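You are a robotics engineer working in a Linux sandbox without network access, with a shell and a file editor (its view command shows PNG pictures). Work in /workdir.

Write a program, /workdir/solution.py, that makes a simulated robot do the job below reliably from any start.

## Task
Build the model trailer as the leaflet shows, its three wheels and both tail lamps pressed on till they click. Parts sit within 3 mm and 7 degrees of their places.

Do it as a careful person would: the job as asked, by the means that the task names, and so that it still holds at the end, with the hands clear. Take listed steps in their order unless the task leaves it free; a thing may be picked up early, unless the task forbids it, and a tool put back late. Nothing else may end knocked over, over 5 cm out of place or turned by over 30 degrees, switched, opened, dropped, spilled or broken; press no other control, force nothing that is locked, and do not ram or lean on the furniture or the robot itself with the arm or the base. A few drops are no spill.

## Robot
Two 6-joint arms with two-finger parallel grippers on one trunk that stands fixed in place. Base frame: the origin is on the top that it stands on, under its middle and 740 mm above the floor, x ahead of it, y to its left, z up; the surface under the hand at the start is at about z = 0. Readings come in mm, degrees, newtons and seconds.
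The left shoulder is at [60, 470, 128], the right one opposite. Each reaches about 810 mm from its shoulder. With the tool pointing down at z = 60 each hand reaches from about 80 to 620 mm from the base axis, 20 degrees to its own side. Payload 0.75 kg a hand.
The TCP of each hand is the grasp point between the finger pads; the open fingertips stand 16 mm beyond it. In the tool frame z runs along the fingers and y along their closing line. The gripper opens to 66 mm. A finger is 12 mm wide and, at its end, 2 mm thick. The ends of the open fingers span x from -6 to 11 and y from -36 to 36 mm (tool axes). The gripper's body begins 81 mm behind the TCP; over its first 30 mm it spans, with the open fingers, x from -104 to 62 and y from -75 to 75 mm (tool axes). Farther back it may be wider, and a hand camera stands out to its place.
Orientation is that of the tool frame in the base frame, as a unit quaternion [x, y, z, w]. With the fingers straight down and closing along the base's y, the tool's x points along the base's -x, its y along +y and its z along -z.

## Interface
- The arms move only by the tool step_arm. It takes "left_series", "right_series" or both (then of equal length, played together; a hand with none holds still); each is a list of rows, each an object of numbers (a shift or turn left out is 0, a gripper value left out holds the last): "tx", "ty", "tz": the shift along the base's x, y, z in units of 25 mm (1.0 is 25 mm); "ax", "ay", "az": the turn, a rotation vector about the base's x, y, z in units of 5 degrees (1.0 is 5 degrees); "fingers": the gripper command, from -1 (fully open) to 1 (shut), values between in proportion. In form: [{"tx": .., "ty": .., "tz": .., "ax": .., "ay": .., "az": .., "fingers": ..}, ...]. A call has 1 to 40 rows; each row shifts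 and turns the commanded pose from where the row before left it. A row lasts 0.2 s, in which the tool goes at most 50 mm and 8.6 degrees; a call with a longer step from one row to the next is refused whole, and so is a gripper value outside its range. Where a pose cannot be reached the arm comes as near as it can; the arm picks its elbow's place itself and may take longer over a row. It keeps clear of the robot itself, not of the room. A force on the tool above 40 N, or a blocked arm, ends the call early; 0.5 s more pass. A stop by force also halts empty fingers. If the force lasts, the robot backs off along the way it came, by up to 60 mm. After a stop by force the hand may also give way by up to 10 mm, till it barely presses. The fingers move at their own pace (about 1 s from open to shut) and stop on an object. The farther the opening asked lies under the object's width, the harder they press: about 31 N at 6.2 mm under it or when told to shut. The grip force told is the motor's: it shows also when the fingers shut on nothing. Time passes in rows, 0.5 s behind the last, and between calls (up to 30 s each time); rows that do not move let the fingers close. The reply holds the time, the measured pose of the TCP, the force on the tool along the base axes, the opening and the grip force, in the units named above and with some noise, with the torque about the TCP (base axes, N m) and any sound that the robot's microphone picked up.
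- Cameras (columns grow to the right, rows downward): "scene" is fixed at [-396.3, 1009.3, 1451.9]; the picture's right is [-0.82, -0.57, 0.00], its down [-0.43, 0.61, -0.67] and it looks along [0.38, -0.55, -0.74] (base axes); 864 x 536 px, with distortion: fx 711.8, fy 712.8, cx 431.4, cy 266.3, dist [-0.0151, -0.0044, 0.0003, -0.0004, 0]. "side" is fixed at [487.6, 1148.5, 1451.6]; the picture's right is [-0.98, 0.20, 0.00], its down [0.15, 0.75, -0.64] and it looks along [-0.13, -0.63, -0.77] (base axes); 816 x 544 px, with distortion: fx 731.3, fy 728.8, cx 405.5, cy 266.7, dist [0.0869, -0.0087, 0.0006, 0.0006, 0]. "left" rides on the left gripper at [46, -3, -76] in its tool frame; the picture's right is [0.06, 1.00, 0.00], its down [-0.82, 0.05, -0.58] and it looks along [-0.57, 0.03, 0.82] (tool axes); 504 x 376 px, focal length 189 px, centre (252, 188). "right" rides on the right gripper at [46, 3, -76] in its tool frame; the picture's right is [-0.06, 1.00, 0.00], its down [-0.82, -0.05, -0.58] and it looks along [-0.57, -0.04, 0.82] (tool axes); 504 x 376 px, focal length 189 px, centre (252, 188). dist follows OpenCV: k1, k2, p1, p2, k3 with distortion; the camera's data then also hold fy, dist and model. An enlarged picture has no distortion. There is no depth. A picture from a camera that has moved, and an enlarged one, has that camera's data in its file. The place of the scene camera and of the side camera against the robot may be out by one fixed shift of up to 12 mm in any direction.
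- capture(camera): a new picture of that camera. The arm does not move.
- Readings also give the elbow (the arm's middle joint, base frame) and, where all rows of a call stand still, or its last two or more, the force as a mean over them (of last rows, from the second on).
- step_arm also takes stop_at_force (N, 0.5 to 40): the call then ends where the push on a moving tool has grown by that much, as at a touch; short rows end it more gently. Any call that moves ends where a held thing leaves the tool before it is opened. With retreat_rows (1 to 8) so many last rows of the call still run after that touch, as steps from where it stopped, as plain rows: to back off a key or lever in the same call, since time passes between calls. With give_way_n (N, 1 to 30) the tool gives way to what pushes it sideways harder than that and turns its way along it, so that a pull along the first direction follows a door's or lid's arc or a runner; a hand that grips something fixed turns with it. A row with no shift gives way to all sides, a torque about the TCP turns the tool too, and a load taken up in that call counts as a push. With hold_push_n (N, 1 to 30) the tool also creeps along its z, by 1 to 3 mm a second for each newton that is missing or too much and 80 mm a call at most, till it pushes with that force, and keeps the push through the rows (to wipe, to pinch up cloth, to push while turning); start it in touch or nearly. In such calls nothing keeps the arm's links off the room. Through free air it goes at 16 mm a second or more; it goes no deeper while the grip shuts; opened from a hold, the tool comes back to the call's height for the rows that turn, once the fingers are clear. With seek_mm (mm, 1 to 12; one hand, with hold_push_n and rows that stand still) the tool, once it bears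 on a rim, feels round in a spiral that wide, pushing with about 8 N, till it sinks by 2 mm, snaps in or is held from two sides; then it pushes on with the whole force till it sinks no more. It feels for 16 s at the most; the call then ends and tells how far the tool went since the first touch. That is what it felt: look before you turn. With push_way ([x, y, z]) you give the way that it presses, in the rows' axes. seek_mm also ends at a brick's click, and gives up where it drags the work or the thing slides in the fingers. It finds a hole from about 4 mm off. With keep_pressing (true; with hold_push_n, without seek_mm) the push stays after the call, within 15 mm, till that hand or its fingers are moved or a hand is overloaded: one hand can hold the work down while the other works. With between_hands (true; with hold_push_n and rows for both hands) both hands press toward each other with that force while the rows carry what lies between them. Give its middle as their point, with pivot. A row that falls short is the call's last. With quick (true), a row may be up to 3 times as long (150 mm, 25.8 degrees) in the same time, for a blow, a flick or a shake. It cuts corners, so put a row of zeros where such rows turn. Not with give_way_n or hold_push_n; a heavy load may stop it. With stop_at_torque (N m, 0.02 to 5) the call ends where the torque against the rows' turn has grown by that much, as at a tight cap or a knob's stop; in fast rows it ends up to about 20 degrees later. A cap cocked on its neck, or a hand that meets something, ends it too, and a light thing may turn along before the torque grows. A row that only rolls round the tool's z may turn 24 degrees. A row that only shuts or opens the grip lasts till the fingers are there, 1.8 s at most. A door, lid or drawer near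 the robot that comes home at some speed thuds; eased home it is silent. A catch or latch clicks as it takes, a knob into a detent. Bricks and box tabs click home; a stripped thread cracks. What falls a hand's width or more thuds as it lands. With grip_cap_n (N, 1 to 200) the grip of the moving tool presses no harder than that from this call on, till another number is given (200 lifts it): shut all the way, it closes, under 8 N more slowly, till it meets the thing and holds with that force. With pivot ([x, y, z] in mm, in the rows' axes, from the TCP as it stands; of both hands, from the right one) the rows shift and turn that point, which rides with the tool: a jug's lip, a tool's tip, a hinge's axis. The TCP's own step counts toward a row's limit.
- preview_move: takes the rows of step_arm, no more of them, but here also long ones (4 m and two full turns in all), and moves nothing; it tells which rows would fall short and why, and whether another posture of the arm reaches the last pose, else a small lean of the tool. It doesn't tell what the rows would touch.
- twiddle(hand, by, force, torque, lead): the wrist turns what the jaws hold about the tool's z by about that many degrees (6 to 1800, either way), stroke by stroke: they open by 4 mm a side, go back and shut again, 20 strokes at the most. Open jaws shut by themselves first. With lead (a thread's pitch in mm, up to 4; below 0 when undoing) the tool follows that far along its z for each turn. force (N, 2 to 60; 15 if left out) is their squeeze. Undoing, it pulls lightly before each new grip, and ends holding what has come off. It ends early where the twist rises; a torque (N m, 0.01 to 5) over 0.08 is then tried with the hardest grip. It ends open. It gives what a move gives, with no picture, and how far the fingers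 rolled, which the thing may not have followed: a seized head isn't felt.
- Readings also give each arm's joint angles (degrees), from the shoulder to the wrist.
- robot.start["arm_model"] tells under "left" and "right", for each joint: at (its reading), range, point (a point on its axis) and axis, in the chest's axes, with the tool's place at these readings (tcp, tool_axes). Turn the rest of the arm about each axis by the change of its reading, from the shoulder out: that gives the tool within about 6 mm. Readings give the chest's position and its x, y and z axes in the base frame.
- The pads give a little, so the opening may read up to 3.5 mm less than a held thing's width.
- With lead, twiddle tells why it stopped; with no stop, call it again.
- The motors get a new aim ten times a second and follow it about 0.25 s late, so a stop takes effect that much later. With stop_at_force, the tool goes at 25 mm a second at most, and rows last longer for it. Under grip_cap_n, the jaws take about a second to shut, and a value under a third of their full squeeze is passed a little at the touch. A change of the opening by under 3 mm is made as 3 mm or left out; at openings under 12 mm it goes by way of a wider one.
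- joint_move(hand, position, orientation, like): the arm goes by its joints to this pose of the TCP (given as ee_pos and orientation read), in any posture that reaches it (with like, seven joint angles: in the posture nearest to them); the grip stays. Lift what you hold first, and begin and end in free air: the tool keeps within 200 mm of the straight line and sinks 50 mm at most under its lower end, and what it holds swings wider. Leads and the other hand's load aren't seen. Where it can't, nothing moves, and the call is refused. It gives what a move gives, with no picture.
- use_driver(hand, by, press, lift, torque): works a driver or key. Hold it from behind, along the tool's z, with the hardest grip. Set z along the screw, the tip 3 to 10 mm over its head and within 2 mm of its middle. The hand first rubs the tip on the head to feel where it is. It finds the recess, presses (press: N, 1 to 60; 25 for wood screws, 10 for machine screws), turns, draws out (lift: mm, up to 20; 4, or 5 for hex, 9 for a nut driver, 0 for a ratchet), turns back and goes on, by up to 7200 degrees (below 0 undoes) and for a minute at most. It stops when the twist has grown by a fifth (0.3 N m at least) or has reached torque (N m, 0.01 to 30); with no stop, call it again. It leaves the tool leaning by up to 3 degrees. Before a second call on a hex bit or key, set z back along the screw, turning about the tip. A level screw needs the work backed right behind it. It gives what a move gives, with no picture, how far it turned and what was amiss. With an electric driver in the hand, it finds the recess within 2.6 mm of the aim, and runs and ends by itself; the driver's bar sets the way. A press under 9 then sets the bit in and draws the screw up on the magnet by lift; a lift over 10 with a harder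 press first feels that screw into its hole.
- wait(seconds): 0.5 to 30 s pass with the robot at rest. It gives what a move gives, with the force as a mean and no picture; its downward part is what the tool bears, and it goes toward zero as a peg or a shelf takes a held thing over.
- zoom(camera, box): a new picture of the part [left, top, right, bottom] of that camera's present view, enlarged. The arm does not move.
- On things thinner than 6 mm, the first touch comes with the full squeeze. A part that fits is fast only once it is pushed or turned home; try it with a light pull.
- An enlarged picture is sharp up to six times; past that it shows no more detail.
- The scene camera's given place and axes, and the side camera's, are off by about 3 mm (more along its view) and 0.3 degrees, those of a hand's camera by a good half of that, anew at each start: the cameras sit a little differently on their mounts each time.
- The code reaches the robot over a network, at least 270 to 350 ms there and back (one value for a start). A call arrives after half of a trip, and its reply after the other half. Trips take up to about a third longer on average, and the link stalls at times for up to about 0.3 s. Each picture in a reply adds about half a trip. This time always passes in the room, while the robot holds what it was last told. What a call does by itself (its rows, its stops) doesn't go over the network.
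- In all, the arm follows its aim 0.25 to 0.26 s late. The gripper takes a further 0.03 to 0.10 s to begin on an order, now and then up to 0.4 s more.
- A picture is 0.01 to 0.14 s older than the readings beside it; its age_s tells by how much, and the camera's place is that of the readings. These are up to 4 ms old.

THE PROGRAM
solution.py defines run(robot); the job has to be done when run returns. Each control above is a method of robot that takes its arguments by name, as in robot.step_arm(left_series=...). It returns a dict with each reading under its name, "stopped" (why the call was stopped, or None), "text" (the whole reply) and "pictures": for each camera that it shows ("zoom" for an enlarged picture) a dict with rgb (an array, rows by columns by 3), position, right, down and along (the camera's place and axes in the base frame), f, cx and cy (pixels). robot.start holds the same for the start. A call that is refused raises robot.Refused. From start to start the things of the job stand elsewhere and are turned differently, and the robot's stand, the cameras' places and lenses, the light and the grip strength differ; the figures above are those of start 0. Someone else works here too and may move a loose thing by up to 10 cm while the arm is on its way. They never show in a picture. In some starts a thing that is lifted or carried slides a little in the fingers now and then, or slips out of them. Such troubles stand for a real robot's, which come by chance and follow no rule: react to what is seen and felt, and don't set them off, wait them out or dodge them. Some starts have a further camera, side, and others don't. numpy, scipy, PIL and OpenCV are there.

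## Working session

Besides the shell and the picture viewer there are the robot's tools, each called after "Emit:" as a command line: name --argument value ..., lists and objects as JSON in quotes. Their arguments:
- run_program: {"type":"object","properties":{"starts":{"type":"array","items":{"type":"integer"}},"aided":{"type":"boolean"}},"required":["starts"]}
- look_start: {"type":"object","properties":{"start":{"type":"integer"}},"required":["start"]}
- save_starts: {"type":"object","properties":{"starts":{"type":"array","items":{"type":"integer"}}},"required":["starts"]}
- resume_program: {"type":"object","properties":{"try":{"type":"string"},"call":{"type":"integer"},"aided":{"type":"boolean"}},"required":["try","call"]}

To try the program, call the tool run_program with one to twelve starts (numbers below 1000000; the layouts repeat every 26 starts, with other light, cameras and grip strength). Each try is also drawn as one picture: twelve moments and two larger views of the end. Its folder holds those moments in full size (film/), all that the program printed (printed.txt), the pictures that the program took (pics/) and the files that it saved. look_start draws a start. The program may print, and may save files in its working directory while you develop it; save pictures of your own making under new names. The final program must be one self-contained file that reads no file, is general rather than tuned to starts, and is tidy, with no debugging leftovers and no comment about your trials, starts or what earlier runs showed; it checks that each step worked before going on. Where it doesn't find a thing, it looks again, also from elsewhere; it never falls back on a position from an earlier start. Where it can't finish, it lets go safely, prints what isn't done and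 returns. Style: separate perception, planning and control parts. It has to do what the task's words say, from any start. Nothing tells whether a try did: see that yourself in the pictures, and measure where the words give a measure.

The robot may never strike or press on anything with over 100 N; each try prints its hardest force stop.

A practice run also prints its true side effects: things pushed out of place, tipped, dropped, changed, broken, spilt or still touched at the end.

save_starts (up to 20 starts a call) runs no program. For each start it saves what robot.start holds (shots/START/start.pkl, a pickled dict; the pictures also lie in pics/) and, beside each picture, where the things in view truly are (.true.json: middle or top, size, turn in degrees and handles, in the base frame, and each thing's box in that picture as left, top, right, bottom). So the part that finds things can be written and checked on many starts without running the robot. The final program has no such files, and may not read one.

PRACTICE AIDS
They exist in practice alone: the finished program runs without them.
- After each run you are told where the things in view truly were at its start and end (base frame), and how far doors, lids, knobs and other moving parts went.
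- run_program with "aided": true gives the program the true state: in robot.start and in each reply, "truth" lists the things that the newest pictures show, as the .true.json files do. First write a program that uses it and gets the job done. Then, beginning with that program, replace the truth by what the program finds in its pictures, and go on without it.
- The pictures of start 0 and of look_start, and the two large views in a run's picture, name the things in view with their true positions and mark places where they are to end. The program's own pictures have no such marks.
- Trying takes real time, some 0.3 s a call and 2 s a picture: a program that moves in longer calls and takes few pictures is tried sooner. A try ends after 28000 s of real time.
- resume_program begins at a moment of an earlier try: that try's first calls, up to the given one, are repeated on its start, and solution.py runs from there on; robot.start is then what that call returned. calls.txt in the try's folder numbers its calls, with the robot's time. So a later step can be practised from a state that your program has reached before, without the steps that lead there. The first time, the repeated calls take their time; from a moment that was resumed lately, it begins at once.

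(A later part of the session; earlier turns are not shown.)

```bash
cd /workdir; cat src/28_detect.py src/30_eyes.py
```

```text
# =============================================================================
# Perception: telling the parts in a picture
# =============================================================================

# The heights of the table, of a tray and of the battens on it.
LEVELS = (0., 6., 14.)


def open_pixels(view):
    """1 where none of the view's screens shows."""
    pixels = np.stack(np.meshgrid(np.arange(2, view.width, 4), np.arange(2, view.height, 4)), -1)
    ends = view.on_level(pixels.reshape(-1, 2), 0)
    free = np.ones(len(ends), bool)
    for shape, T, grow in view.screens:
        free[free] = ~shape.hides(apply(inv(T), view.T[:3, 3]), apply(inv(T), ends[free]), grow + 1)
    return cv2.resize(free.reshape(pixels.shape[:2]).astype(np.uint8), (view.width, view.height))


def blob_places(kind, view, free):
    """The places of the patches that have a part's telltale colour and about its size."""
    mask = cv2.morphologyEx(view.mask(kind.shape.telltale).astype(np.uint8) & free, cv2.MORPH_CLOSE, None)
    _, _, stats, centres = cv2.connectedComponentsWithStats(cv2.morphologyEx(mask, cv2.MORPH_OPEN, np.ones((5, 5))))
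    places = []
    for (_, _, width, height, area), centre in zip(stats[1:], centres[1:]):
        place = view.on_level(centre, 4 + apply(kind.rests[0], kind.middle)[2])
        size = kind.radius * view.scale(place)
        if 0.15 < area / size ** 2 < 6 and size / 2 < max(width, height) < 4.5 * size:
            places.append((area, place))
    return [(place, None) for _, place in sorted(places, key=lambda p: -p[0])[:6]]


def outline_places(kind, view, free, most=3, cell=1.5):
    """The places and lies at which the picture, seen from straight above, has a part's outline."""
    corners = view.on_level([(0, 0), (view.width, 0), (0, view.height), (view.width, view.height)], 0)[:, :2]
    lo, hi = np.maximum(corners.min(0), (0, -620)), np.minimum(corners.max(0), (620, 620))
    cells = np.stack(np.meshgrid(*(np.arange(a, b, cell) for a, b in zip(lo, hi)), 0), -1)[:, :, 0]
    pad = int(kind.radius / cell) + 2
    found = []
    for rest in kind.rests:
        rest = shift(*-apply(rest, kind.middle)[:2]) @ rest
        rows, points, out, _ = kind.shape.outline(apply(inv(rest), 1e4 * Z))
        points, out, weights = apply(rest, points), out @ rest[:3, :3].T, kind.shape.edges[rows, 14]
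        keep = (np.arange(len(rows)) % (len(rows) // 120 + 1) == 0) | (weights > 1)
        height = LEVELS[1] + np.median(points[:, 2])
        pixels = view.project(cells + height * Z)
        maps = edge_maps(sample(view.smooth, pixels), 1.5)[0] * view.shows(pixels) * sample(free, pixels)
        maps = np.pad(maps, ((0, 0), (pad, pad), (pad, pad)))
        best, yaws = np.zeros((2, *cells.shape[:2]), np.float32)
        for yaw in np.arange(0, 180, 2.):
            R = rot_z(yaw)[:2, :3]
            total = np.zeros_like(best)
            for (x, y), k, w in zip(np.round(points[keep] @ R.T / cell).astype(int) + pad,
                                    direction_bins(out[keep] @ R.T), weights[keep] / weights[keep].sum()):
                total += np.float32(w) * maps[k, y:y + best.shape[0], x:x + best.shape[1]]
            yaws[total > best] = yaw
            best = np.maximum(best, total)
        best *= sample(cv2.dilate(view.mask(kind.shape.colour), None), pixels)
        peaks = (best == cv2.dilate(best, np.ones((25, 25), np.uint8))) & (best > 0.08)
        found += [(best[y, x], cells[y, x] + height * Z, rot_z(yaws[y, x]) @ rest) for y, x in np.argwhere(peaks)]
    return [(place, lie) for _, place, lie in sorted(found, key=lambda f: -f[0])[:most]]


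def lying_flat(kind, T):
    """T, turned about the part's middle into the nearest way of resting."""
    ups = [T[:3, :3] @ S[:3, :3] @ rest[2, :3] for rest in kind.rests for S in kind.symmetries]
    middle = apply(T, kind.middle)
    return shift(*middle) @ aligning(max(ups, key=lambda up: up[2]), Z) @ shift(*-middle) @ T


def evidence(shape, T, views):
    """How many more of a shape's edges are found at this pose than are missed."""
    total = 0.
    for outline in (Outline(shape, T, view) for view in views):
        if len(outline.places):
            outline.measure(T, 5)
            total += (outline.match(T, 1.5)[1] - 0.6)[outline.tints != DARKER].sum()
    return total


def fit_resting(kind, start, views, reach):
    """Fits a part that lies on the table or a tray, or that leans on something. One view
    tells the height only roughly, so that it is taken to be one of the levels."""
    def bottom(T):
        return apply(T, kind.points)[:, 2].min()

    def at_height(T, height):
        sight = apply(T, kind.middle) - views[0].T[:3, 3]
        return shift(*sight * (height - bottom(T)) / sight[2]) @ T

    rough = fit_shape(kind.shape, start, views[:1], certainty((20, 20, 3), (1, 1, 20)), reach)
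    fits = []
    for height in LEVELS if bottom(start) < 30 else [bottom(start)]:
        flat = at_height(lying_flat(kind, rough.T), height)
        fit = fit_shape(kind.shape, flat, views, certainty((20, 20, 0.4 if len(views) == 1 else 3), (0.1, 0.1, 20)), 2.5)
        fits.append((fit.support - 0.002 * abs(height - bottom(start)), fit))
    best = max(fits, key=lambda f: f[0])[1]
    leaning = fit_shape(kind.shape, at_height(rough.T, bottom(best.T)), views, certainty((20, 20, 3), (6, 6, 20)), 3)
    if leaning.support > best.support + 0.08:
        best = leaning
    if kind in (WHEEL, LAMP):
        over = best.T @ (shift(z=15.2) if kind is LAMP else np.eye(4)) @ rot_x(180)
        best.T = max((best.T, over), key=lambda T: evidence(kind.shape, T, views) + 3 * T[2, 2] + 5 * min(0, bottom(T) + 3))
    best.T = at_height(best.T, max(-1, bottom(best.T)))
    return best


def identify(kind, view, place, lie=None, reach=12.):
    """The best fit of a part whose middle is near a place, lying about so or else in any way."""
    step = min(20, 4 / kind.radius / RAD)
    if lie is None:
        lies = [rot_z(yaw) @ rest for rest in kind.rests
                for yaw in np.arange(0, 360 if abs(rest[2, 2]) < 0.95 else 1 if kind.round else 180, step)]
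    else:
        lies = [rot_z(yaw) @ lie for yaw in step * np.arange(-1, 1.1, 0.5)]
    poses = []
    for T in lies:
        middle = apply(T, kind.middle)
        height = LEVELS[1] + middle[2] - apply(T, kind.points)[:, 2].min()
        sight = place - view.T[:3, 3]
        spot = place + (sight * (height - place[2]) / sight[2] if lie is None else 0)
        poses.append(shift(*(spot - middle)[:2], height - middle[2]) @ T)
    found = search_shape(kind.shape, poses, view, grid(reach, 2), max(1.5, 2 * view.scale(place)), best=40, most=120)
    starts = []
    for _, T in found:
        if len(starts) < 6 and all(norm(difference(T, U)[3:]) > 2.5 * step for U in starts):
            starts.append(T)
    rough = [fit_shape(kind.shape, T, [view], certainty((20, 20, 4), (2, 2, 20)), 5) for T in starts]
    fits = [fit_resting(kind, f.T, [view], 2) for f in sorted(rough, key=lambda f: -f.score)[:2]]
    return max(fits, key=lambda f: f.score, default=Fit(poses[0]))


def both_ends_found(fit):
    """Whether the edges at both ends along x were found, as they are not for a short board on a long one."""
    outline = fit.outlines[0]
    trust = outline.match(fit.T, 1.)[1]
    length = outline.shape.edges[:, 0].max() - 0.3
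    return all(trust[end].sum() > 0.45 * end.sum() + 1 for end in (outline.places[:, 0] > length, outline.places[:, 0] < -length))


def convincing(kind, fit, view, support=0.6):
    """Whether most of the part is in view, and most of that was found."""
    whole = copy.copy(view)
    whole.screens, whole.centre, whole.width, whole.height = [], view.centre + FAR, 2 * FAR, 2 * FAR
    return (fit.support > support and fit.count > 0.55 * len(Outline(kind.shape, fit.T, whole).places)
            and (kind not in BOARDS or both_ends_found(fit)))


def stand_foot(view, nearest=430, farthest=620):
    """The x of the first long edge across the table, which is the foot of the leaflet's stand."""
    xs, ys = np.arange(nearest, farthest, 2.), np.arange(-110, 91, 4.)
    strengths = []
    for slope in np.arange(-0.12, 0.13, 0.02):
        cells = np.stack(np.broadcast_arrays(xs[:, None] + slope * ys, ys, 0.), -1)
        before, after = (view.project(cells + step * X) for step in (-2, 2))
        change = np.abs(np.log((sample(view.tones, after)[..., 0] + 8) / (sample(view.tones, before)[..., 0] + 8)))
        strengths.append(np.median(change * view.shows(before) * view.shows(after), axis=1))
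    trace("stand", xs[np.argmax(np.max(strengths, 0) > 0.2)], np.max(strengths, 0)[:80].reshape(-1, 4).max(1), view=view)
    return xs[np.argmax(np.max(strengths, 0) > 0.2)]


def search_chassis(trailer, view, centre, reach, yaws, prior):
    """The best fit of the chassis, with its middle within reach of centre, at one of these yaws."""
    poses = [shift(*centre[:2]) @ rot_z(yaw) @ shift(*-CHASSIS_MIDDLE[:2]) for yaw in yaws]
    scale = view.f / norm(view.T[:3, 3] - (*centre[:2], DECK))
    found = search_shape(trailer, poses, view, grid(reach, 5), max(1.5, 3.5 * scale), best=6)
    return max((fit_shape(trailer, T, [view], prior, 6) for _, T in found), key=lambda f: f.score, default=Fit(poses[0]))


# =============================================================================
# Perception: keeping track of the chassis and the parts with the hand cameras
# =============================================================================

class Trouble(Exception):
    """A step did not work out as it should."""


class Part:
    """A part with its pose: on the table, or in the tool frame while it is held."""

    def __init__(self, kind, T, grasp=None):
        self.kind, self.T, self.grasp = kind, T, grasp

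    @property
    def middle(self):
        return apply(self.T, self.kind.middle)

    @property
    def points(self):
        return apply(self.T, self.kind.points[::len(self.kind.points) // 60 + 1])


def hand_screens(tool, gap, margin):
    """The parts of a hand that may stand between a camera and a thing."""
    return [(FINGERS[side], tool @ shift(0, side * gap / 2), margin) for side in FINGERS] + [(HAND, tool, 2)]


def look(arm, points, margin=0., screens=()):
    """An enlarged picture of the hand camera that holds these points and a margin (mm) round them."""
    camera = arm.lens.moved(arm.tool @ arm.calibration.mount)
    size = np.array([camera.width, camera.height], float)
    around = np.reshape(points, (-1, 1, 3)) + margin * grid(1, 1, camera.T[:3, :2].T)
    pixels = np.clip(camera.project(around.reshape(-1, 3)), 0, size)
    half = size * np.clip(((np.ptp(pixels, axis=0) + 12) / size).max(), 1 / 6, 1) / 2
    middle = np.clip((pixels.min(0) + pixels.max(0)) / 2, half, size - half)
    box = np.round(np.concatenate([middle - half, middle + half])).tolist()
    view = View(arm.rig.call("zoom", camera=arm.name, box=box)["pictures"]["zoom"], arm.cast)
    arm.q = joints_for(arm.shoulder, view.given @ inv(arm.calibration.given_mount))
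    hands = hand_screens(arm.tool, arm.gap + 2.6, 0.6) + hand_screens(arm.other.tool, arm.other.gap, 1.2)
    return view.moved(arm.tool @ arm.calibration.mount, hands + list(screens))


def fit_guided(seat, T, views):
    """Fits a part near T, in the chassis frame, as one that can only slide along its seat."""
    start = seat.nearest(T) @ shift(z=seat.offset(T)[2])
    return fit_shape(seat.kind.shape, start, views, certainty((0.3, 0.3, 2), 0.3, seat.T), 2.5)


ON_TABLE = certainty((20, 20, 2), (0.4, 0.4, 10))
TABLE_CELLS = lattice(range(70, 500, 10), range(-320, 321, 10), (0,))
TABLE_GREY = (-180, 180), (0, 0.2), (45, 300)


class Scene:
    """What is known of the things on the table: the trailer as built so far, and the loose parts."""

    def __init__(self, rig):
        self.rig, self.arms = rig, rig.arms
        self.chassis = self.work_pose = None
        self.trailer = CHASSIS
        self.mounted, self.clicked = {}, set()
        self.loose, self.last_places = [], []
        self.bareness = np.zeros(len(TABLE_CELLS))

    def mount(self, seat, T):
        """Notes a part as sitting at T in the chassis frame, or with None as gone from its seat."""
        self.mounted = {s: U for s, U in {**self.mounted, seat: T}.items() if U is not None}
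        self.trailer = Shape().add(CHASSIS)
        for s, U in self.mounted.items():
            self.trailer.add(s.kind.shape, s.nearest(U) if s.holds(U) else U, s.kind is RACK)

    def obstacles(self, near, but=None):
        parts = [(p.kind.shape, p.T) for p in self.loose if p is not but and norm(p.middle - near) < 130 + p.kind.radius]
        return parts + [(self.trailer, self.chassis)]

    def screens(self, near, but=None):
        return [(shape, T, 0.5) for shape, T in self.obstacles(near, but)] + self.held_screens()

    def held_screens(self):
        return [(arm.held.kind.shape, arm.tool @ arm.held.T, 1.5) for arm in self.arms if arm.held]

    def chassis_points(self):
        return apply(self.chassis, CHASSIS.surface()[::20])

    def track_chassis(self, arm):
        """Finds the chassis anew in a picture of this arm."""
        view = look(arm, self.chassis_points(), 5, self.held_screens())
        fit = fit_shape(self.trailer, self.chassis, [view], ON_TABLE, 6)
        centre, yaw = apply(self.chassis, CHASSIS_MIDDLE), yaw_of(self.chassis)
        for reach, swing in ((25, 9), (130, 60)):
            if fit.support < 0.74:
                if reach > 50:
                    view = look(arm, centre + grid(220, 110), 0, self.held_screens())
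                found = search_chassis(self.trailer, view, centre, reach, yaw + np.arange(-swing, swing + 1, 3), ON_TABLE)
                fit = max(fit, found, key=lambda f: f.score)
        trace("track", arm.name, fit.support, fit.count, difference(self.chassis, fit.T), view=view, items=[(self.trailer, fit.T)])
        if fit.support < 0.62 or fit.count < 60:
            raise Trouble("the chassis was not seen")
        self.chassis = level(fit.T)
        return fit.T

    def spot(self, arm, points, wanted):
        """Adds the loose parts that this arm's camera shows round these points, up to so many of each kind."""
        def known():
            return [(p.kind.shape, p.T, 0.5) for p in self.loose] + [(self.trailer, self.chassis, 0.), (arm.rig.room, np.eye(4), 0.)]

        view = look(arm, points, 0, known())
        free = open_pixels(view)
        for kind, count in wanted.items():
            for place, lie in (blob_places if kind.shape.telltale else outline_places)(kind, view, free) if count else ():
                if not count or any(p.kind.shape.clearance(apply(inv(p.T), [place]))[0] < 3 for p in self.loose):
                    continue
                close = look(arm, place, 1.15 * kind.radius + 10, known())
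                fit = identify(kind, close, place, lie)
                good = convincing(kind, fit, close) and arm.rig.room.clearance(apply(fit.T, kind.points)).min() > -15
                trace("found" if good else "nofind", kind.name, fit.support, apply(fit.T, kind.middle), fit.T[2, :3], view=close, items=[(kind.shape, fit.T)])
                if good:
                    self.loose.append(Part(kind, fit.T))
                    count -= 1
        trace("survey", arm.name, view=view)
        pixels = view.project(TABLE_CELLS)[None]
        seen = view.shows(pixels) * sample(open_pixels(view.moved(view.T, view.screens + known())), pixels)
        self.bareness += (seen * (2 * sample(view.mask(TABLE_GREY), pixels) - 1))[0]

    def refit(self, arm, part, earlier=()):
        """Fits a part anew from close by, along with earlier views; one that is not there is forgotten."""
        view = look(arm, part.points, 8, self.screens(part.middle, part))
        shape, close_by = part.kind.shape, certainty((3, 3, 0.1), (0.1, 0.1, 3))
        fit = fit_resting(part.kind, part.T, [*earlier, view], 6)
        if earlier:
            fit = fit_shape(shape, fit.T, [view], close_by, 2)
        if norm(fit.T[:3, 3] - part.T[:3, 3]) > 5:
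            fit = fit_shape(shape, part.T, [view], close_by, 3).unless(fit)
        if fit.support < 0.65:
            fit = fit.unless(identify(part.kind, view, part.middle, part.T))
        trace("refit", part.kind.name, fit.support, difference(part.T, fit.T), "bottom", apply(fit.T, part.kind.points)[:, 2].min(), view=view, items=[(part.kind.shape, fit.T)])
        if fit.support < 0.5:
            self.loose.remove(part)
            self.last_places.append(part.middle)
            raise Trouble(f"the {part.kind.name} is not where it was seen")
        part.T = part.kind.nearest(fit.T, part.T)
        return view

    def locate(self, arm, seat):
        """The pose of the part in a seat as this arm sees it, without a view of the chassis."""
        T = self.chassis @ self.mounted[seat]
        view = look(arm, apply(T, seat.kind.points), 8, [(CHASSIS, self.chassis, 0.)])
        fit = fit_shape(seat.kind.shape, T, [view], certainty(3, 0.5), 5)
        trace("locate", seat.name, fit.support, difference(T, fit.T), view=view, items=[(seat.kind.shape, fit.T)])
        if fit.support < 0.5:
            raise Trouble(f"the {seat.name} is not where it was left")
        return fit.T

    def register(self, arm, seat, points, screens):
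        """A close picture of these points, with its camera placed in the chassis frame."""
        around = apply(self.chassis, seat.T[:3, 3] * (0.7, 0.4, 0) + grid(80, 80) + DECK * Z)
        views = [look(arm, around, 10), look(arm, points, 8)]
        steps = np.pad(grid(9, 6), ((0, 0), (0, 3)))
        fit = seek_shape(self.trailer, arm.outlook @ self.chassis, views, ON_TABLE, steps, 0.76, screens)
        if fit.support < 0.55:
            trace("register failed", arm.name, fit.support, fit.count, views=views, items=[(self.trailer, fit.T)])
            raise Trouble("the chassis was not seen")
        to_chassis = inv(fit.T)
        hands = [(shape, to_chassis @ T, grow) for shape, T, grow in views[1].screens]
        view = views[1].moved(to_chassis @ views[1].T, hands + [(self.trailer, np.eye(4), 0.)])
        view.doubt = 0.3
        return view, fit

    def stereo(self, arm, seat, points, screens):
        """Views of these points from both hands in the chassis frame, and the chassis as this arm sees it."""
        (far, by_other), (near, by_own) = (self.register(a, seat, points, screens) for a in (arm.other, arm))
        self.note = (np.array([by_other.support, by_own.support]), "moved", difference(arm.other.outlook @ self.chassis, by_other.T)[[0, 1, 5]], "cams", difference(by_other.T, by_own.T)[[0, 1, 2, 5]])
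        self.chassis = level(by_own.T)
        arm.outlook, arm.other.outlook = by_own.T @ inv(self.chassis), by_other.T @ inv(self.chassis)
        return [far, near], by_own.T

    def gauge(self, arm, seat, entered=False):
        """Measures how the arm holds its part, near or in its seat; gives the chassis as this arm sees it."""
        held = arm.held
        points = np.vstack([apply(arm.tool, held.points), apply(self.chassis, seat.T[:3, 3])])
        views, chassis = self.stereo(arm, seat, points, self.held_screens())
        tool = inv(chassis) @ arm.tool
        pinch = apply(tool @ held.T, held.grasp.point)
        slips = [difference(tool @ held.T, shift(*pinch + way) @ turn(angle * tool[:3, 1]) @ shift(*-pinch) @ tool @ held.T)
                 for angle in (0, -12, 12, -28, 28) for way in grid(7, 7, (tool[:3, 0], tool[:3, 2]))]
        prior = certainty((3, 1, 3), (0.8, 5, 0.8), tool)
        fit = seek_shape(held.kind.shape, tool @ held.T, views, prior, slips, 0.72)
        if entered:
            fit = fit_guided(seat, tool @ held.T, views).unless(fit, 0.12)
        trace("gauge", fit.support, "off", seat.offset(fit.T), "inhand", difference(held.T, inv(tool) @ fit.T), *self.note,
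              views=views, items=[(self.trailer, np.eye(4)), (held.kind.shape, fit.T)], dump=(tool, held.T))
        if fit.support < 0.45:
            raise Trouble(f"the {held.kind.name} was not seen in the fingers")
        held.T = held.kind.nearest(inv(tool) @ fit.T, held.T)
        held.grasp = held.grasp.slid(held.T)
        return chassis

    def inspect(self, arm, seat):
        """Measures how the part in a seat sits; one that is not there is forgotten."""
        shape, T = seat.kind.shape, self.mounted[seat]
        self.mount(seat, None)
        try:
            views, _ = self.stereo(arm, seat, apply(self.chassis @ T, seat.kind.points), [(shape, self.chassis @ T, 1.5)])
        finally:
            self.mount(seat, T)
        fit = fit_guided(seat, T, views)
        free = seek_shape(shape, T, views, certainty(3, 3), np.pad(grid(5, 5, (X, Y, Z)), ((0, 0), (0, 3))), 0.74)
        trace("inspect", seat.name, fit.support, "off", seat.offset(fit.T), free.support, seat.offset(free.T), self.note[0], views=views, items=[(self.trailer, np.eye(4)), (seat.kind.shape, fit.T)])
        fit = fit.unless(free)
        self.mount(seat, fit.T if fit.support > 0.45 else None)
        if seat not in self.mounted:
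            self.last_places.append(apply(self.chassis, T[:3, 3]))
            raise Trouble(f"the {seat.name} is not in its place")
```

```bash
cd /workdir; cat src/20_vision.py; cat /tmp/t8.py; cat /tmp/t1.py; cat dev/dv.py
```

```text
# =============================================================================
# Perception: fitting shapes to the edges in pictures
# =============================================================================

# Brightness and two colour differences, which count more because they hold less grain.
TONES = np.array([[1 / 3, 1 / 3, 1 / 3], [1, 0, -1], [0.6, -1.2, 0.6]], np.float32)
STEEL_GREY = (-180, 180), (0, 0.25), (40, 300)


class View:
    """A picture with its camera; T is the camera's pose in the frame that poses are fitted in.
    Its doubt is how much less a thing's outline counts where the thing's colour goes on beyond it."""

    def __init__(self, picture, cast=0j):
        self.rgb = np.asarray(picture["rgb"])
        self.height, self.width = self.rgb.shape[:2]
        self.f = float(picture["f"])
        self.focal = np.array([self.f, picture.get("fy", self.f)])
        self.centre = np.array([picture["cx"], picture["cy"]]) - 0.5
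        self.dist = list(picture.get("dist", (0, 0)))[:2]
        axes = np.array([picture[k] for k in ("right", "down", "along")]).T
        self.given = pose(Rotation.from_matrix(axes).as_matrix(), picture["position"])
        self.T = self.given
        self.screens, self.doubt = [], 0.9
        self.cast, self.masks = cast, {}
        self.smooth = cv2.GaussianBlur(self.rgb.astype(np.float32), (0, 0), 0.7)
        self.tones = cv2.transform(self.smooth, TONES)

    def moved(self, T, screens=None):
        """The same picture with its camera at another pose. Screens are the (shape, pose, margin)
        of things that block the view."""
        view = copy.copy(self)
        view.T = T
        view.screens = self.screens if screens is None else list(screens)
        return view

    def chroma(self):
        """Each pixel's hue and saturation as one complex number, and its brightness."""
        red, green, blue = cv2.split(np.log(self.smooth + 8))
        return red - (green + blue) / 2 + np.complex64(0.866j) * (green - blue), np.exp((red + green + blue) / 3)

    def grey(self):
        """The colour cast that the camera gives to the grey table."""
        chroma, light = self.chroma()
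        grey = chroma[(np.abs(chroma - 0.1) < 0.2) & (light > 80)]
        return complex(np.median(grey.real), np.median(grey.imag)) if len(grey) > 1000 else self.cast

    def mask(self, colour):
        """1 for the pixels within these ranges of hue, saturation and brightness."""
        if colour not in self.masks:
            chroma, light = self.chroma()
            values = np.angle(chroma - self.cast, deg=True), np.abs(chroma - self.cast), light
            self.masks[colour] = np.all([(lo <= v) & (v <= hi) for v, (lo, hi) in zip(values, colour)], 0).astype(np.float32)
        return self.masks[colour]

    def project(self, points):
        local = (np.asarray(points, float) - self.T[:3, 3]) @ self.T[:3, :3]
        plane = local[..., :2] / np.maximum(local[..., 2:], 1e-3)
        if self.dist[0]:
            r2 = np.minimum((plane ** 2).sum(-1, keepdims=True), 1)
            plane = plane * (1 + self.dist[0] * r2 + self.dist[1] * r2 ** 2)
        return self.centre + self.focal * plane

    def ray(self, pixels):
        plane = (np.asarray(pixels, float) - self.centre) / self.focal
        plane = plane / (1 + self.dist[0] * (plane ** 2).sum(-1, keepdims=True))
        return np.concatenate([plane, np.ones_like(plane[..., :1])], -1) @ self.T[:3, :3].T

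    def on_level(self, pixels, z):
        rays = self.ray(pixels)
        return self.T[:3, 3] + rays * (z - self.T[2, 3]) / np.minimum(rays[..., 2:], -1e-3)

    def scale(self, point):
        """Pixels per mm at this point."""
        return self.f / max((point - self.T[:3, 3]) @ self.T[:3, 2], 1.)

    def shows(self, pixels, margin=3):
        return ((pixels > margin) & (pixels < np.array([self.width, self.height]) - 1 - margin)).all(-1)


def sample(image, pixels):
    """The image at an array (n, m, 2) of pixel places."""
    return cv2.remap(image, pixels.astype(np.float32), None, cv2.INTER_LINEAR, borderMode=cv2.BORDER_REPLICATE)


class Outline:
    """The edge points of a shape that one view should show, in the shape's own frame."""

    def __init__(self, shape, T, view, screens=(), most=900):
        eye = apply(inv(T), view.T[:3, 3])
        rows, places, out, crease = shape.outline(eye)
        keep = np.flatnonzero(view.shows(view.project(apply(T, places))))
        for other, U, grow in view.screens + list(screens):
            to_other = inv(U) @ T
            keep = keep[~other.hides(apply(to_other, eye), apply(to_other, places[keep]), grow)]
        keep = keep[np.linspace(0, len(keep) - 1, min(len(keep), most)).astype(int)]
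        keep = keep[~shape.hides(eye, places[keep] + 0.6 * unit(eye - places[keep]), -0.35)]
        rim = np.zeros(len(places), bool)
        if shape.telltale:
            rim[keep] = ~shape.hides(eye, places[keep] + 0.6 * out[keep], slack=-200)
            keep = keep[rim[keep] | (shape.edges[rows[keep], 15] != DARKER)]
        self.shape, self.view, self.rows = shape, view, rows[keep]
        self.places, self.out, self.crease, self.rim = places[keep], out[keep], crease[keep], rim[keep]
        edges = shape.edges[self.rows]
        self.tangents, self.kinds, self.weights, self.tints = edges[:, 3:6], *edges[:, 13:].T

    def pixels(self, T):
        """Where the points lie in the picture, and the outward normals there."""
        project = self.view.project
        pixels = project(apply(T, self.places))
        along = unit(project(apply(T, self.places + 0.1 * self.tangents)) - pixels)
        normals = along[:, ::-1] * (1, -1)
        outward = project(apply(T, self.places + 0.1 * self.out)) - pixels
        normals[(normals * outward).sum(1) < 0] *= -1
        return pixels, normals

    def measure(self, T, reach):
        """Finds the few best edges within reach (pixels) across each point."""
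        self.origin, self.normals = pixels, normals = self.pixels(T)
        stride = max(1., reach / 25)
        steps = stride * np.arange(-int(reach / stride) - 3, int(reach / stride) + 4)
        line = pixels[:, None] + steps[:, None] * normals[:, None]
        side = 1.5 * normals[:, None, ::-1] * (1, -1)
        before, middle, after = (sample(self.view.tones, line + k * side) for k in (-1, 0, 1))
        profile = (before + middle + after) / 3
        across = np.sqrt(((profile[:, 3:-1] - profile[:, 1:-3]) ** 2).sum(2)) / 2
        lengthwise = np.sqrt(((after - before)[:, 2:-2] ** 2).sum(2)) / 3
        response = across - 0.7 * lengthwise
        grey = profile[..., 0]
        valley = np.abs((grey[:, 4:] + grey[:, :-4]) / 2 - grey[:, 2:-2]) - np.abs(grey[:, 4:] - grey[:, :-4]) / 4
        grooves = self.kinds == GROOVE
        response[grooves] = 0.6 * valley[grooves]
        left, mid, right = response[:, :-2], response[:, 1:-1], response[:, 2:]
        peaks = np.where((mid >= left) & (mid > right), np.maximum(100 * mid / (grey[:, 3:-3] + 25), 0), 0)
        fitting = self.colouring(line, grey) if self.shape.colour else 1
        merits = fitting * peaks ** 2 / (peaks ** 2 + 1.5 ** 2) * np.sqrt(
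            np.minimum(1, peaks / ((fitting * peaks).max(1, keepdims=True) + 1e-6)))
        best = np.argsort(-merits, axis=1)[:, :4]
        fine = np.clip((left - right) / (2 * np.minimum(left + right - 2 * mid, -1e-6)), -0.5, 0.5)
        self.offsets = steps[3:-3][best] + stride * np.take_along_axis(fine, best, 1)
        self.merits = np.take_along_axis(merits, best, 1)

    def colouring(self, line, grey):
        """How well the colours on both sides of each place on the lines suit the shape's edge."""
        def sides(values):
            return (values[:, :-6] + values[:, 1:-5]) / 2, (values[:, 5:-1] + values[:, 6:]) / 2

        def shares(colour):
            return sides(sample(self.view.mask(colour), line))

        own = np.minimum(1, 1.6 * shares(self.shape.colour)[0])
        beyond = shares(self.shape.telltale or self.shape.colour)[1]
        steel = np.minimum(1, 1.6 * shares(STEEL_GREY)[0]) if (self.tints == STEEL).any() else 0
        darkening = np.subtract(*sides(np.log(grey + 8))[::-1]) / 0.2
        suits = own * (1 - self.view.doubt * self.rim[:, None] * beyond ** 2), 1, own * darkening, -darkening, steel
        return np.clip(np.choose(self.tints.astype(int)[:, None], suits), 0.02, 1)

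    def match(self, T, spread):
        """For each point: how far off its likeliest edge lies, and how much that counts."""
        moved = ((self.view.project(apply(T, self.places)) - self.origin) * self.normals).sum(1)
        errors = self.offsets - moved[:, None]
        odds = self.merits * np.exp(-0.5 * (errors / spread) ** 2)
        total = odds.sum(1)
        return (odds * errors).sum(1) / (total + 1e-9), total / (total + 0.25) * 1.25

    def slopes(self, T):
        """Pixels across each point per mm of shift and per degree of turn of the shape."""
        camera = self.view.T
        world = apply(T, self.places)
        local = (world - camera[:3, 3]) @ camera[:3, :3]
        depth = local[:, 2:]
        pull = np.hstack([self.normals, -(self.normals * local[:, :2]).sum(1, keepdims=True) / depth])
        pull = (pull * self.view.f / depth) @ camera[:3, :3].T
        return np.hstack([pull, np.cross(world - T[:3, 3], pull) * RAD])


class Fit:
    """A fitted pose, the share of its visible edges that were found, and its certainty."""

    def __init__(self, T, support=0., count=0, information=np.zeros((6, 6)), outlines=()):
        self.T, self.support, self.count = T, support, count
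        self.information, self.outlines = information, outlines
        self.score = support * count / (count + 10)

    def unless(self, other, lead=0.08):
        """This fit, unless another is clearly better."""
        return other if other.score > self.score + lead else self


def share_found(found, sought):
    """The share of the edges that were found, from the second moments of their normals. It is
    less where those that run one way are missing, since the shape may then slide along the others."""
    share = np.trace(found) / np.trace(sought)
    found, sought = (M + (0.01 * np.trace(M) + 1e-9) * np.eye(3) for M in (found, sought))
    weakest = np.linalg.eigvals(np.linalg.solve(sought, found)).real.min()
    return min(share, (share + weakest) / 2 + 0.1)


def certainty(mm, degrees, axes=np.eye(4)):
    """The information matrix of a pose that may be off by so much along and about these axes."""
    sigma = np.concatenate([np.broadcast_to(mm, 3), np.broadcast_to(degrees, 3)]).astype(float)
    R = np.kron(np.eye(2), axes[:3, :3])
    return R @ np.diag(sigma ** -2) @ R.T


def fit_shape(shape, start, views, prior, reach=2., screens=(), anchor=None):
    """Moves a shape from start onto the edges that lie within reach (mm) in the views.
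    prior is the certainty that holds it to the anchor pose (by default to start)."""
    T = start
    anchor = start if anchor is None else anchor
    result = Fit(start)
    for mm in np.geomspace(reach, 0.4, 2 + (reach > 2.2) + (reach > 6.5)):
        outlines = [o for o in (Outline(shape, T, view, screens) for view in views) if len(o.places) > 3]
        if not outlines:
            return Fit(start)
        spans = []
        for o in outlines:
            distance = np.median((apply(T, o.places) - o.view.T[:3, 3]) @ o.view.T[:3, 2])
            scale = o.view.f / distance
            spans.append((max(1.2, 0.6 * mm * scale), max(0.7, 0.15 * scale)))
            o.measure(T, 2.2 * spans[-1][0] + 1)
        for stage in np.linspace(0, 1, 6):
            information, pull, tally = np.zeros((6, 6)), np.zeros(6), np.zeros((2, 3, 3))
            for o, (wide, narrow) in zip(outlines, spans):
                spread = max(narrow, wide * 0.4 ** stage)
                errors, trust = o.match(T, spread)
                slopes = o.slopes(T)
                weighted = slopes.T * (trust * o.weights / (2 * spread) ** 2)
                information += weighted @ slopes
                pull += weighted @ errors
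                across = unit(slopes[:, :3])
                counted = across.T * o.weights * np.where(o.crease & (o.kinds == CORNER), 0.3, 1)
                tally += counted * trust @ across, counted @ across
            no_spin = certainty(FAR, (FAR, FAR, 0.01 if shape.round else FAR), T)
            T = nudged(T, np.linalg.solve(information + prior + no_spin, pull + prior @ difference(T, anchor)))
        result = Fit(T, share_found(*tally) / shape.clarity, sum(len(o.places) for o in outlines), information, outlines)
    return result


def seek_shape(shape, start, views, prior, steps, good=0.8, screens=()):
    """The fit near start or, failing a good one, a clearly better one from start nudged by one of these steps."""
    best = near = fit_shape(shape, start, views, prior, 2.5, screens)
    for step in [np.zeros(6), *steps]:
        if best.support > good:
            break
        best = max(best, fit_shape(shape, nudged(start, step), views, prior, 6, screens), key=lambda f: f.score)
    return near.unless(best, 0.05)


def direction_bins(normals):
    return np.round(np.arctan2(normals[:, 1], normals[:, 0]) * 8 / np.pi).astype(int) % 8


def edge_maps(rgb, blur):
    """For eight directions, how near (within blur pixels) each pixel is to an edge across it."""
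    shrink = min(1., 1.5 / blur)
    tones = cv2.transform(100 * np.log(rgb + 25), TONES)
    if shrink < 1:
        tones = cv2.resize(tones, None, fx=shrink, fy=shrink, interpolation=cv2.INTER_AREA)
    gx, gy = (cv2.Sobel(tones, cv2.CV_32F, *order, scale=1 / 8) for order in ((1, 0), (0, 1)))
    xx, xy, yy = (cv2.transform(m, np.ones((1, 3), np.float32)) for m in (gx * gx, gx * gy, gy * gy))
    maps = []
    for angle in np.arange(8) * np.pi / 8:
        c, s = float(np.cos(angle)), float(np.sin(angle))
        power = np.maximum(c * c * xx + 2 * c * s * xy + s * s * yy, 0)
        clean = power / (power + 12 * np.maximum(xx + yy - power, 0) + 6)
        near = cv2.GaussianBlur(clean, (0, 0), 0.8)
        maps.append(near - 0.5 * cv2.blur(clean, (13, 13)))
    return np.stack(maps), shrink


def search_shape(shape, poses, view, shifts, blur, screens=(), best=3, most=250):
    """Tries each pose at each shift (mm) against the view; gives the best few with their scores."""
    maps, shrink = edge_maps(view.smooth, blur)
    found = []
    for T in poses:
        outline = Outline(shape, T, view, screens, most)
        if len(outline.places) < 8:
            continue
        bins = direction_bins(outline.pixels(T)[1])
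        pixels = view.project(apply(T, outline.places) + shifts[:, None])
        inside = view.shows(pixels, 1 / shrink)
        cells = np.where(inside[..., None], (pixels + 0.5) * shrink, 0).astype(int)
        weights = outline.weights * np.where(outline.crease, 0.3, 1)
        scores = (maps[bins, cells[..., 1], cells[..., 0]] * inside) @ weights / weights.sum()
        found.append((scores.max(), shift(*shifts[scores.argmax()]) @ T))
    return sorted(found, key=lambda f: -f[0])[:best]


def grid(reach, step, axes=(X, Y)):
    """Shifts on a square grid, within reach of no shift."""
    ticks = np.arange(-int(reach / step), int(reach / step) + 1) * step
    cells = np.array(list(itertools.product(ticks, repeat=len(axes)))) @ np.array(axes)
    return cells[np.linalg.norm(cells, axis=1) <= reach + 1e-6]


__name__='x'; exec(open('/tmp/t3.py').read()); __name__='y'; exec(open('/tmp/t2.py').read().split('\n',1)[1])
def cps(run): return sorted(int(os.path.basename(f)[:-4]) for f in glob.glob(f'/workdir/runs/{run}/cp/*'))
def lc(run,i):
    s=load_cp(run,cps(run)[i]); return s
if len(sys.argv)==1:
    s=lc('021_start1',9); c=[p for p in s.loose if p.kind is RACK][0]; print(c.middle,c.T[2]); chainplan(s,LEAFLET[8]); why(s,c,s.rig.right,3)
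    s=lc('021_start13',3); c=[p for p in s.loose if p.kind is LAMP][0]; print(c.middle,c.T[2]); chainplan(s,LEAFLET[2][1:]); why(s,c,s.rig.right,3)
    s=lc('021_start9',3); chainplan(s,LEAFLET[2][1:])
exec(open('/workdir/dev/dv.py').read())
def load_cp(run,n):
    s=restore(None,run,n)
    stand=-s.rig.room.bounds[-1,0,0] if 0 else s.rig.room.bounds[-1,0,0]/unit((1,0,-0.4))[0]
    s.rig.room=room_shape(stand); s.work_pose=work_pose(stand)
    s.mount(SEATS[0],s.mounted.get(SEATS[0]))
    return s
def show(s,seats):
    t=time.time()
    try:
        plan,seat=plan_move(s,seats); T=plan.target@plan.grasp.T
        print(' ',plan.part.kind.name,plan.part.middle.round(),plan.part.T[2,:3],'->',seat and seat.name,plan.arm.name,'score %.1f'%plan.score,'pt',plan.grasp.point,'w',plan.grasp.width,'z',(inv(s.chassis)@T)[:3,2],'x',(inv(s.chassis)@T)[:3,0],plan.target[:3,3].round(),'room %.1f'%hand_room(T,(plan.grasp.width-1,drop_opening(plan.grasp)),s.obstacles(T[:3,3],plan.part)),'%.1fs'%(time.time()-t))
    except Trouble as e: print('  TROUBLE',e,'%.1fs'%(time.time()-t))
if __name__=='__main__':
  for run,n in (('019_start8',322),('019_start3',414),('019_start11',344),('019_start14',367)):
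    s=load_cp(run,n); print(run,s.chassis[:2,3],yaw_of(s.chassis),s.work_pose[:2,3],[k.name for k in s.mounted],[(p.middle.round()) for p in s.loose if p.kind is LAMP])
    s.chassis=s.work_pose
    for seat in LEAFLET[2]: show(s,[seat])
  for run,n in (('019_start8',390),('019_start3',581)):
    s=load_cp(run,n); s.chassis=s.work_pose; print(run,[(p.middle.round(),p.T[2,:3]) for p in s.loose if p.kind is CAN])
    allc=[p for p in s.loose if p.kind is CAN]
    for c in allc:
        s.loose=[p for p in s.loose if p.kind is not CAN]+[c]
        show(s,LEAFLET[4][:2])
import os
os.environ['OMP_NUM_THREADS']=os.environ['OPENBLAS_NUM_THREADS']='1'
import sys,glob,pickle,time,pickle as _pickle; sys.path.insert(0,'/workdir/dev')
for _f in sorted(glob.glob('/workdir/src/*.py')): exec(compile(open(_f).read(),_f,'exec'))
from view import load,bright,sheet
np.set_printoptions(precision=2,suppress=True,linewidth=200)
def draw(view,items,scale=1,screens=(),im=None):
    if im is None:
        im=bright(view.rgb).copy()
        if scale!=1: im=cv2.resize(im,None,fx=scale,fy=scale,interpolation=cv2.INTER_CUBIC)
    for shape,T in items:
        o=Outline(shape,T,view,[s for s in screens if s[0] is not shape])
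        if len(o.places)==0: continue
        o.measure(T,4); e,t=o.match(T,1.0)
        for p,w in zip((o.origin+0.5)*scale-0.5,t):
            cv2.circle(im,(int(p[0]*16),int(p[1]*16)),16,(0,255,0) if w>0.5 else (255,0,0),-1,cv2.LINE_AA,4)
    return im
def readpose(r,h): return pose(Rotation.from_quat(r[h+'_orientation']).as_matrix(),r[h+'_ee_pos'])
def truth_chassis(truth):
    t=[t for t in truth if 'chassis' in t['name']][0]
    return shift(*t['centre'][:2])@rot_z(t['yaw'])@shift(57)
def bundle(build,g,free,obs,rounds=(2.,1.2,0.8,0.5,0.35,0.3,0.3),prior=certainty(20,5),psig=1.):
    """obs: list of [T,views,screens]; refines parameters g[free] and the poses"""
    g=dict(g)
    for mm in rounds:
        S=build(g); D=[]
        for k in free:
            for e in(1e-3,-1e-3):
                S2=build({**g,k:g[k]+e})
                if S2.edges.shape==S.edges.shape: break
            D.append(((S2.edges[:,:3]-S.edges[:,:3])/e,(S2.edges[:,12]-S.edges[:,12])/e))
        DP=np.array([d[0] for d in D]); DR=np.array([d[1] for d in D])
        H=np.eye(len(free))/psig**2; b=np.zeros(len(free))
        for ob in obs:
            pr=ob[3] if len(ob)>3 else prior
            f=fit_shape(S,ob[0],ob[1],pr,0.6,ob[2],anchor=ob[4] if len(ob)>4 else None); T=ob[0]=f.T
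            A=np.zeros((6+len(free),)*2); a=np.zeros(6+len(free)); A[:6,:6]=pr
            if len(ob)>4: a[:6]=pr@difference(T,ob[4])
            for o in f.outlines:
                sc=o.view.f/np.median((apply(T,o.places)-o.view.T[:3,3])@o.view.T[:3,2]); sp=max(0.7,mm*0.6*sc)
                o.measure(T,2.2*sp+1); e,t=o.match(T,sp); J=o.slopes(T); pl=J[:,:3]@T[:3,:3]
                Jp=((DP[:,o.rows]+DR[:,o.rows,None]*o.out)*pl).sum(2).T
                J=np.hstack([J,Jp]); W=J.T*(t*o.weights/(2*sp)**2); A+=W@J; a+=W@e
            K=np.linalg.solve(A[:6,:6],np.c_[A[:6,6:],a[:6]])
            H+=A[6:,6:]-A[6:,:6]@K[:,:-1]; b+=a[6:]-A[6:,:6]@K[:,-1]
        d=np.linalg.solve(H,b)
        for k,x in zip(free,d): g[k]+=x
    sd=np.sqrt(np.diag(np.linalg.inv(H)))
    print(', '.join(f'{k}={g[k]:.2f}'+('?' if s>0.15 else '') for k,s in zip(free,sd)))
    return g
def log(run):
    L=[]
    with open(f'/workdir/runs/{run}/log.pkl','rb') as f:
        while True:
            try: L.append(pickle.load(f))
            except EOFError: return L
def raw(run,n):
    p=pickle.load(open(f'/workdir/runs/{run}/raw/{n}.pkl','rb')); p['rgb']=cv2.imdecode(p['rgb'],1); return p
def ov(run,k):
    d=pickle.load(open(f'/workdir/runs/{run}/ov/{k}.pkl','rb')); V=[]
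    for n,T,scr in d['views']:
        p=raw(run,n); v=View(p).moved(T,[(s,U,g) for s,(U,g) in zip([FINGERS[1],FINGERS[-1],HAND]*2,scr)]); v.truth=p['truth']; V.append(v)
    return V,d['poses'],d
exec(open("/workdir/dev/hooks.py").read().split("def record")[1].split("\n",2)[2]); _S={}
def trace(*a,**k): pass
def record(*a): pass
SH={'left':np.array([60,470,128.]),'right':np.array([60,-470,128.])}
def moves(run):
    L=[]
    with open(f'/workdir/runs/{run}/moves.pkl','rb') as f:
        while True:
            try: L.append(pickle.load(f))
            except EOFError: return L
import re
def lines(run,pat):
    L=open(f'/workdir/runs/{run}/out.txt').read().replace('\n     ',' ')
    return [(int(m.group(1)),l) for l in L.split('\n') if re.search(pat,l) for m in [re.search(r'\[ov(\d+)\]',l)] if m]
_ov=ov; _C={}
def ov(run,k):
    V,P,d=_ov(run,k)
    for i,v in enumerate(V):
        for n,b,U,g in d.get('more',[[]]*9)[i]: s=Shape(); s.normals,s.bounds=n,b; v.screens.append((s,U,g))
        if 'casts' in d: v.cast=d['casts'][i]
        else: v.cast={'010_start6':-.01+0.02j,'010_start7':.05+.045j,'010_start16':.02+.04j}.get(run,.05+.05j)
    return V,P,d
```

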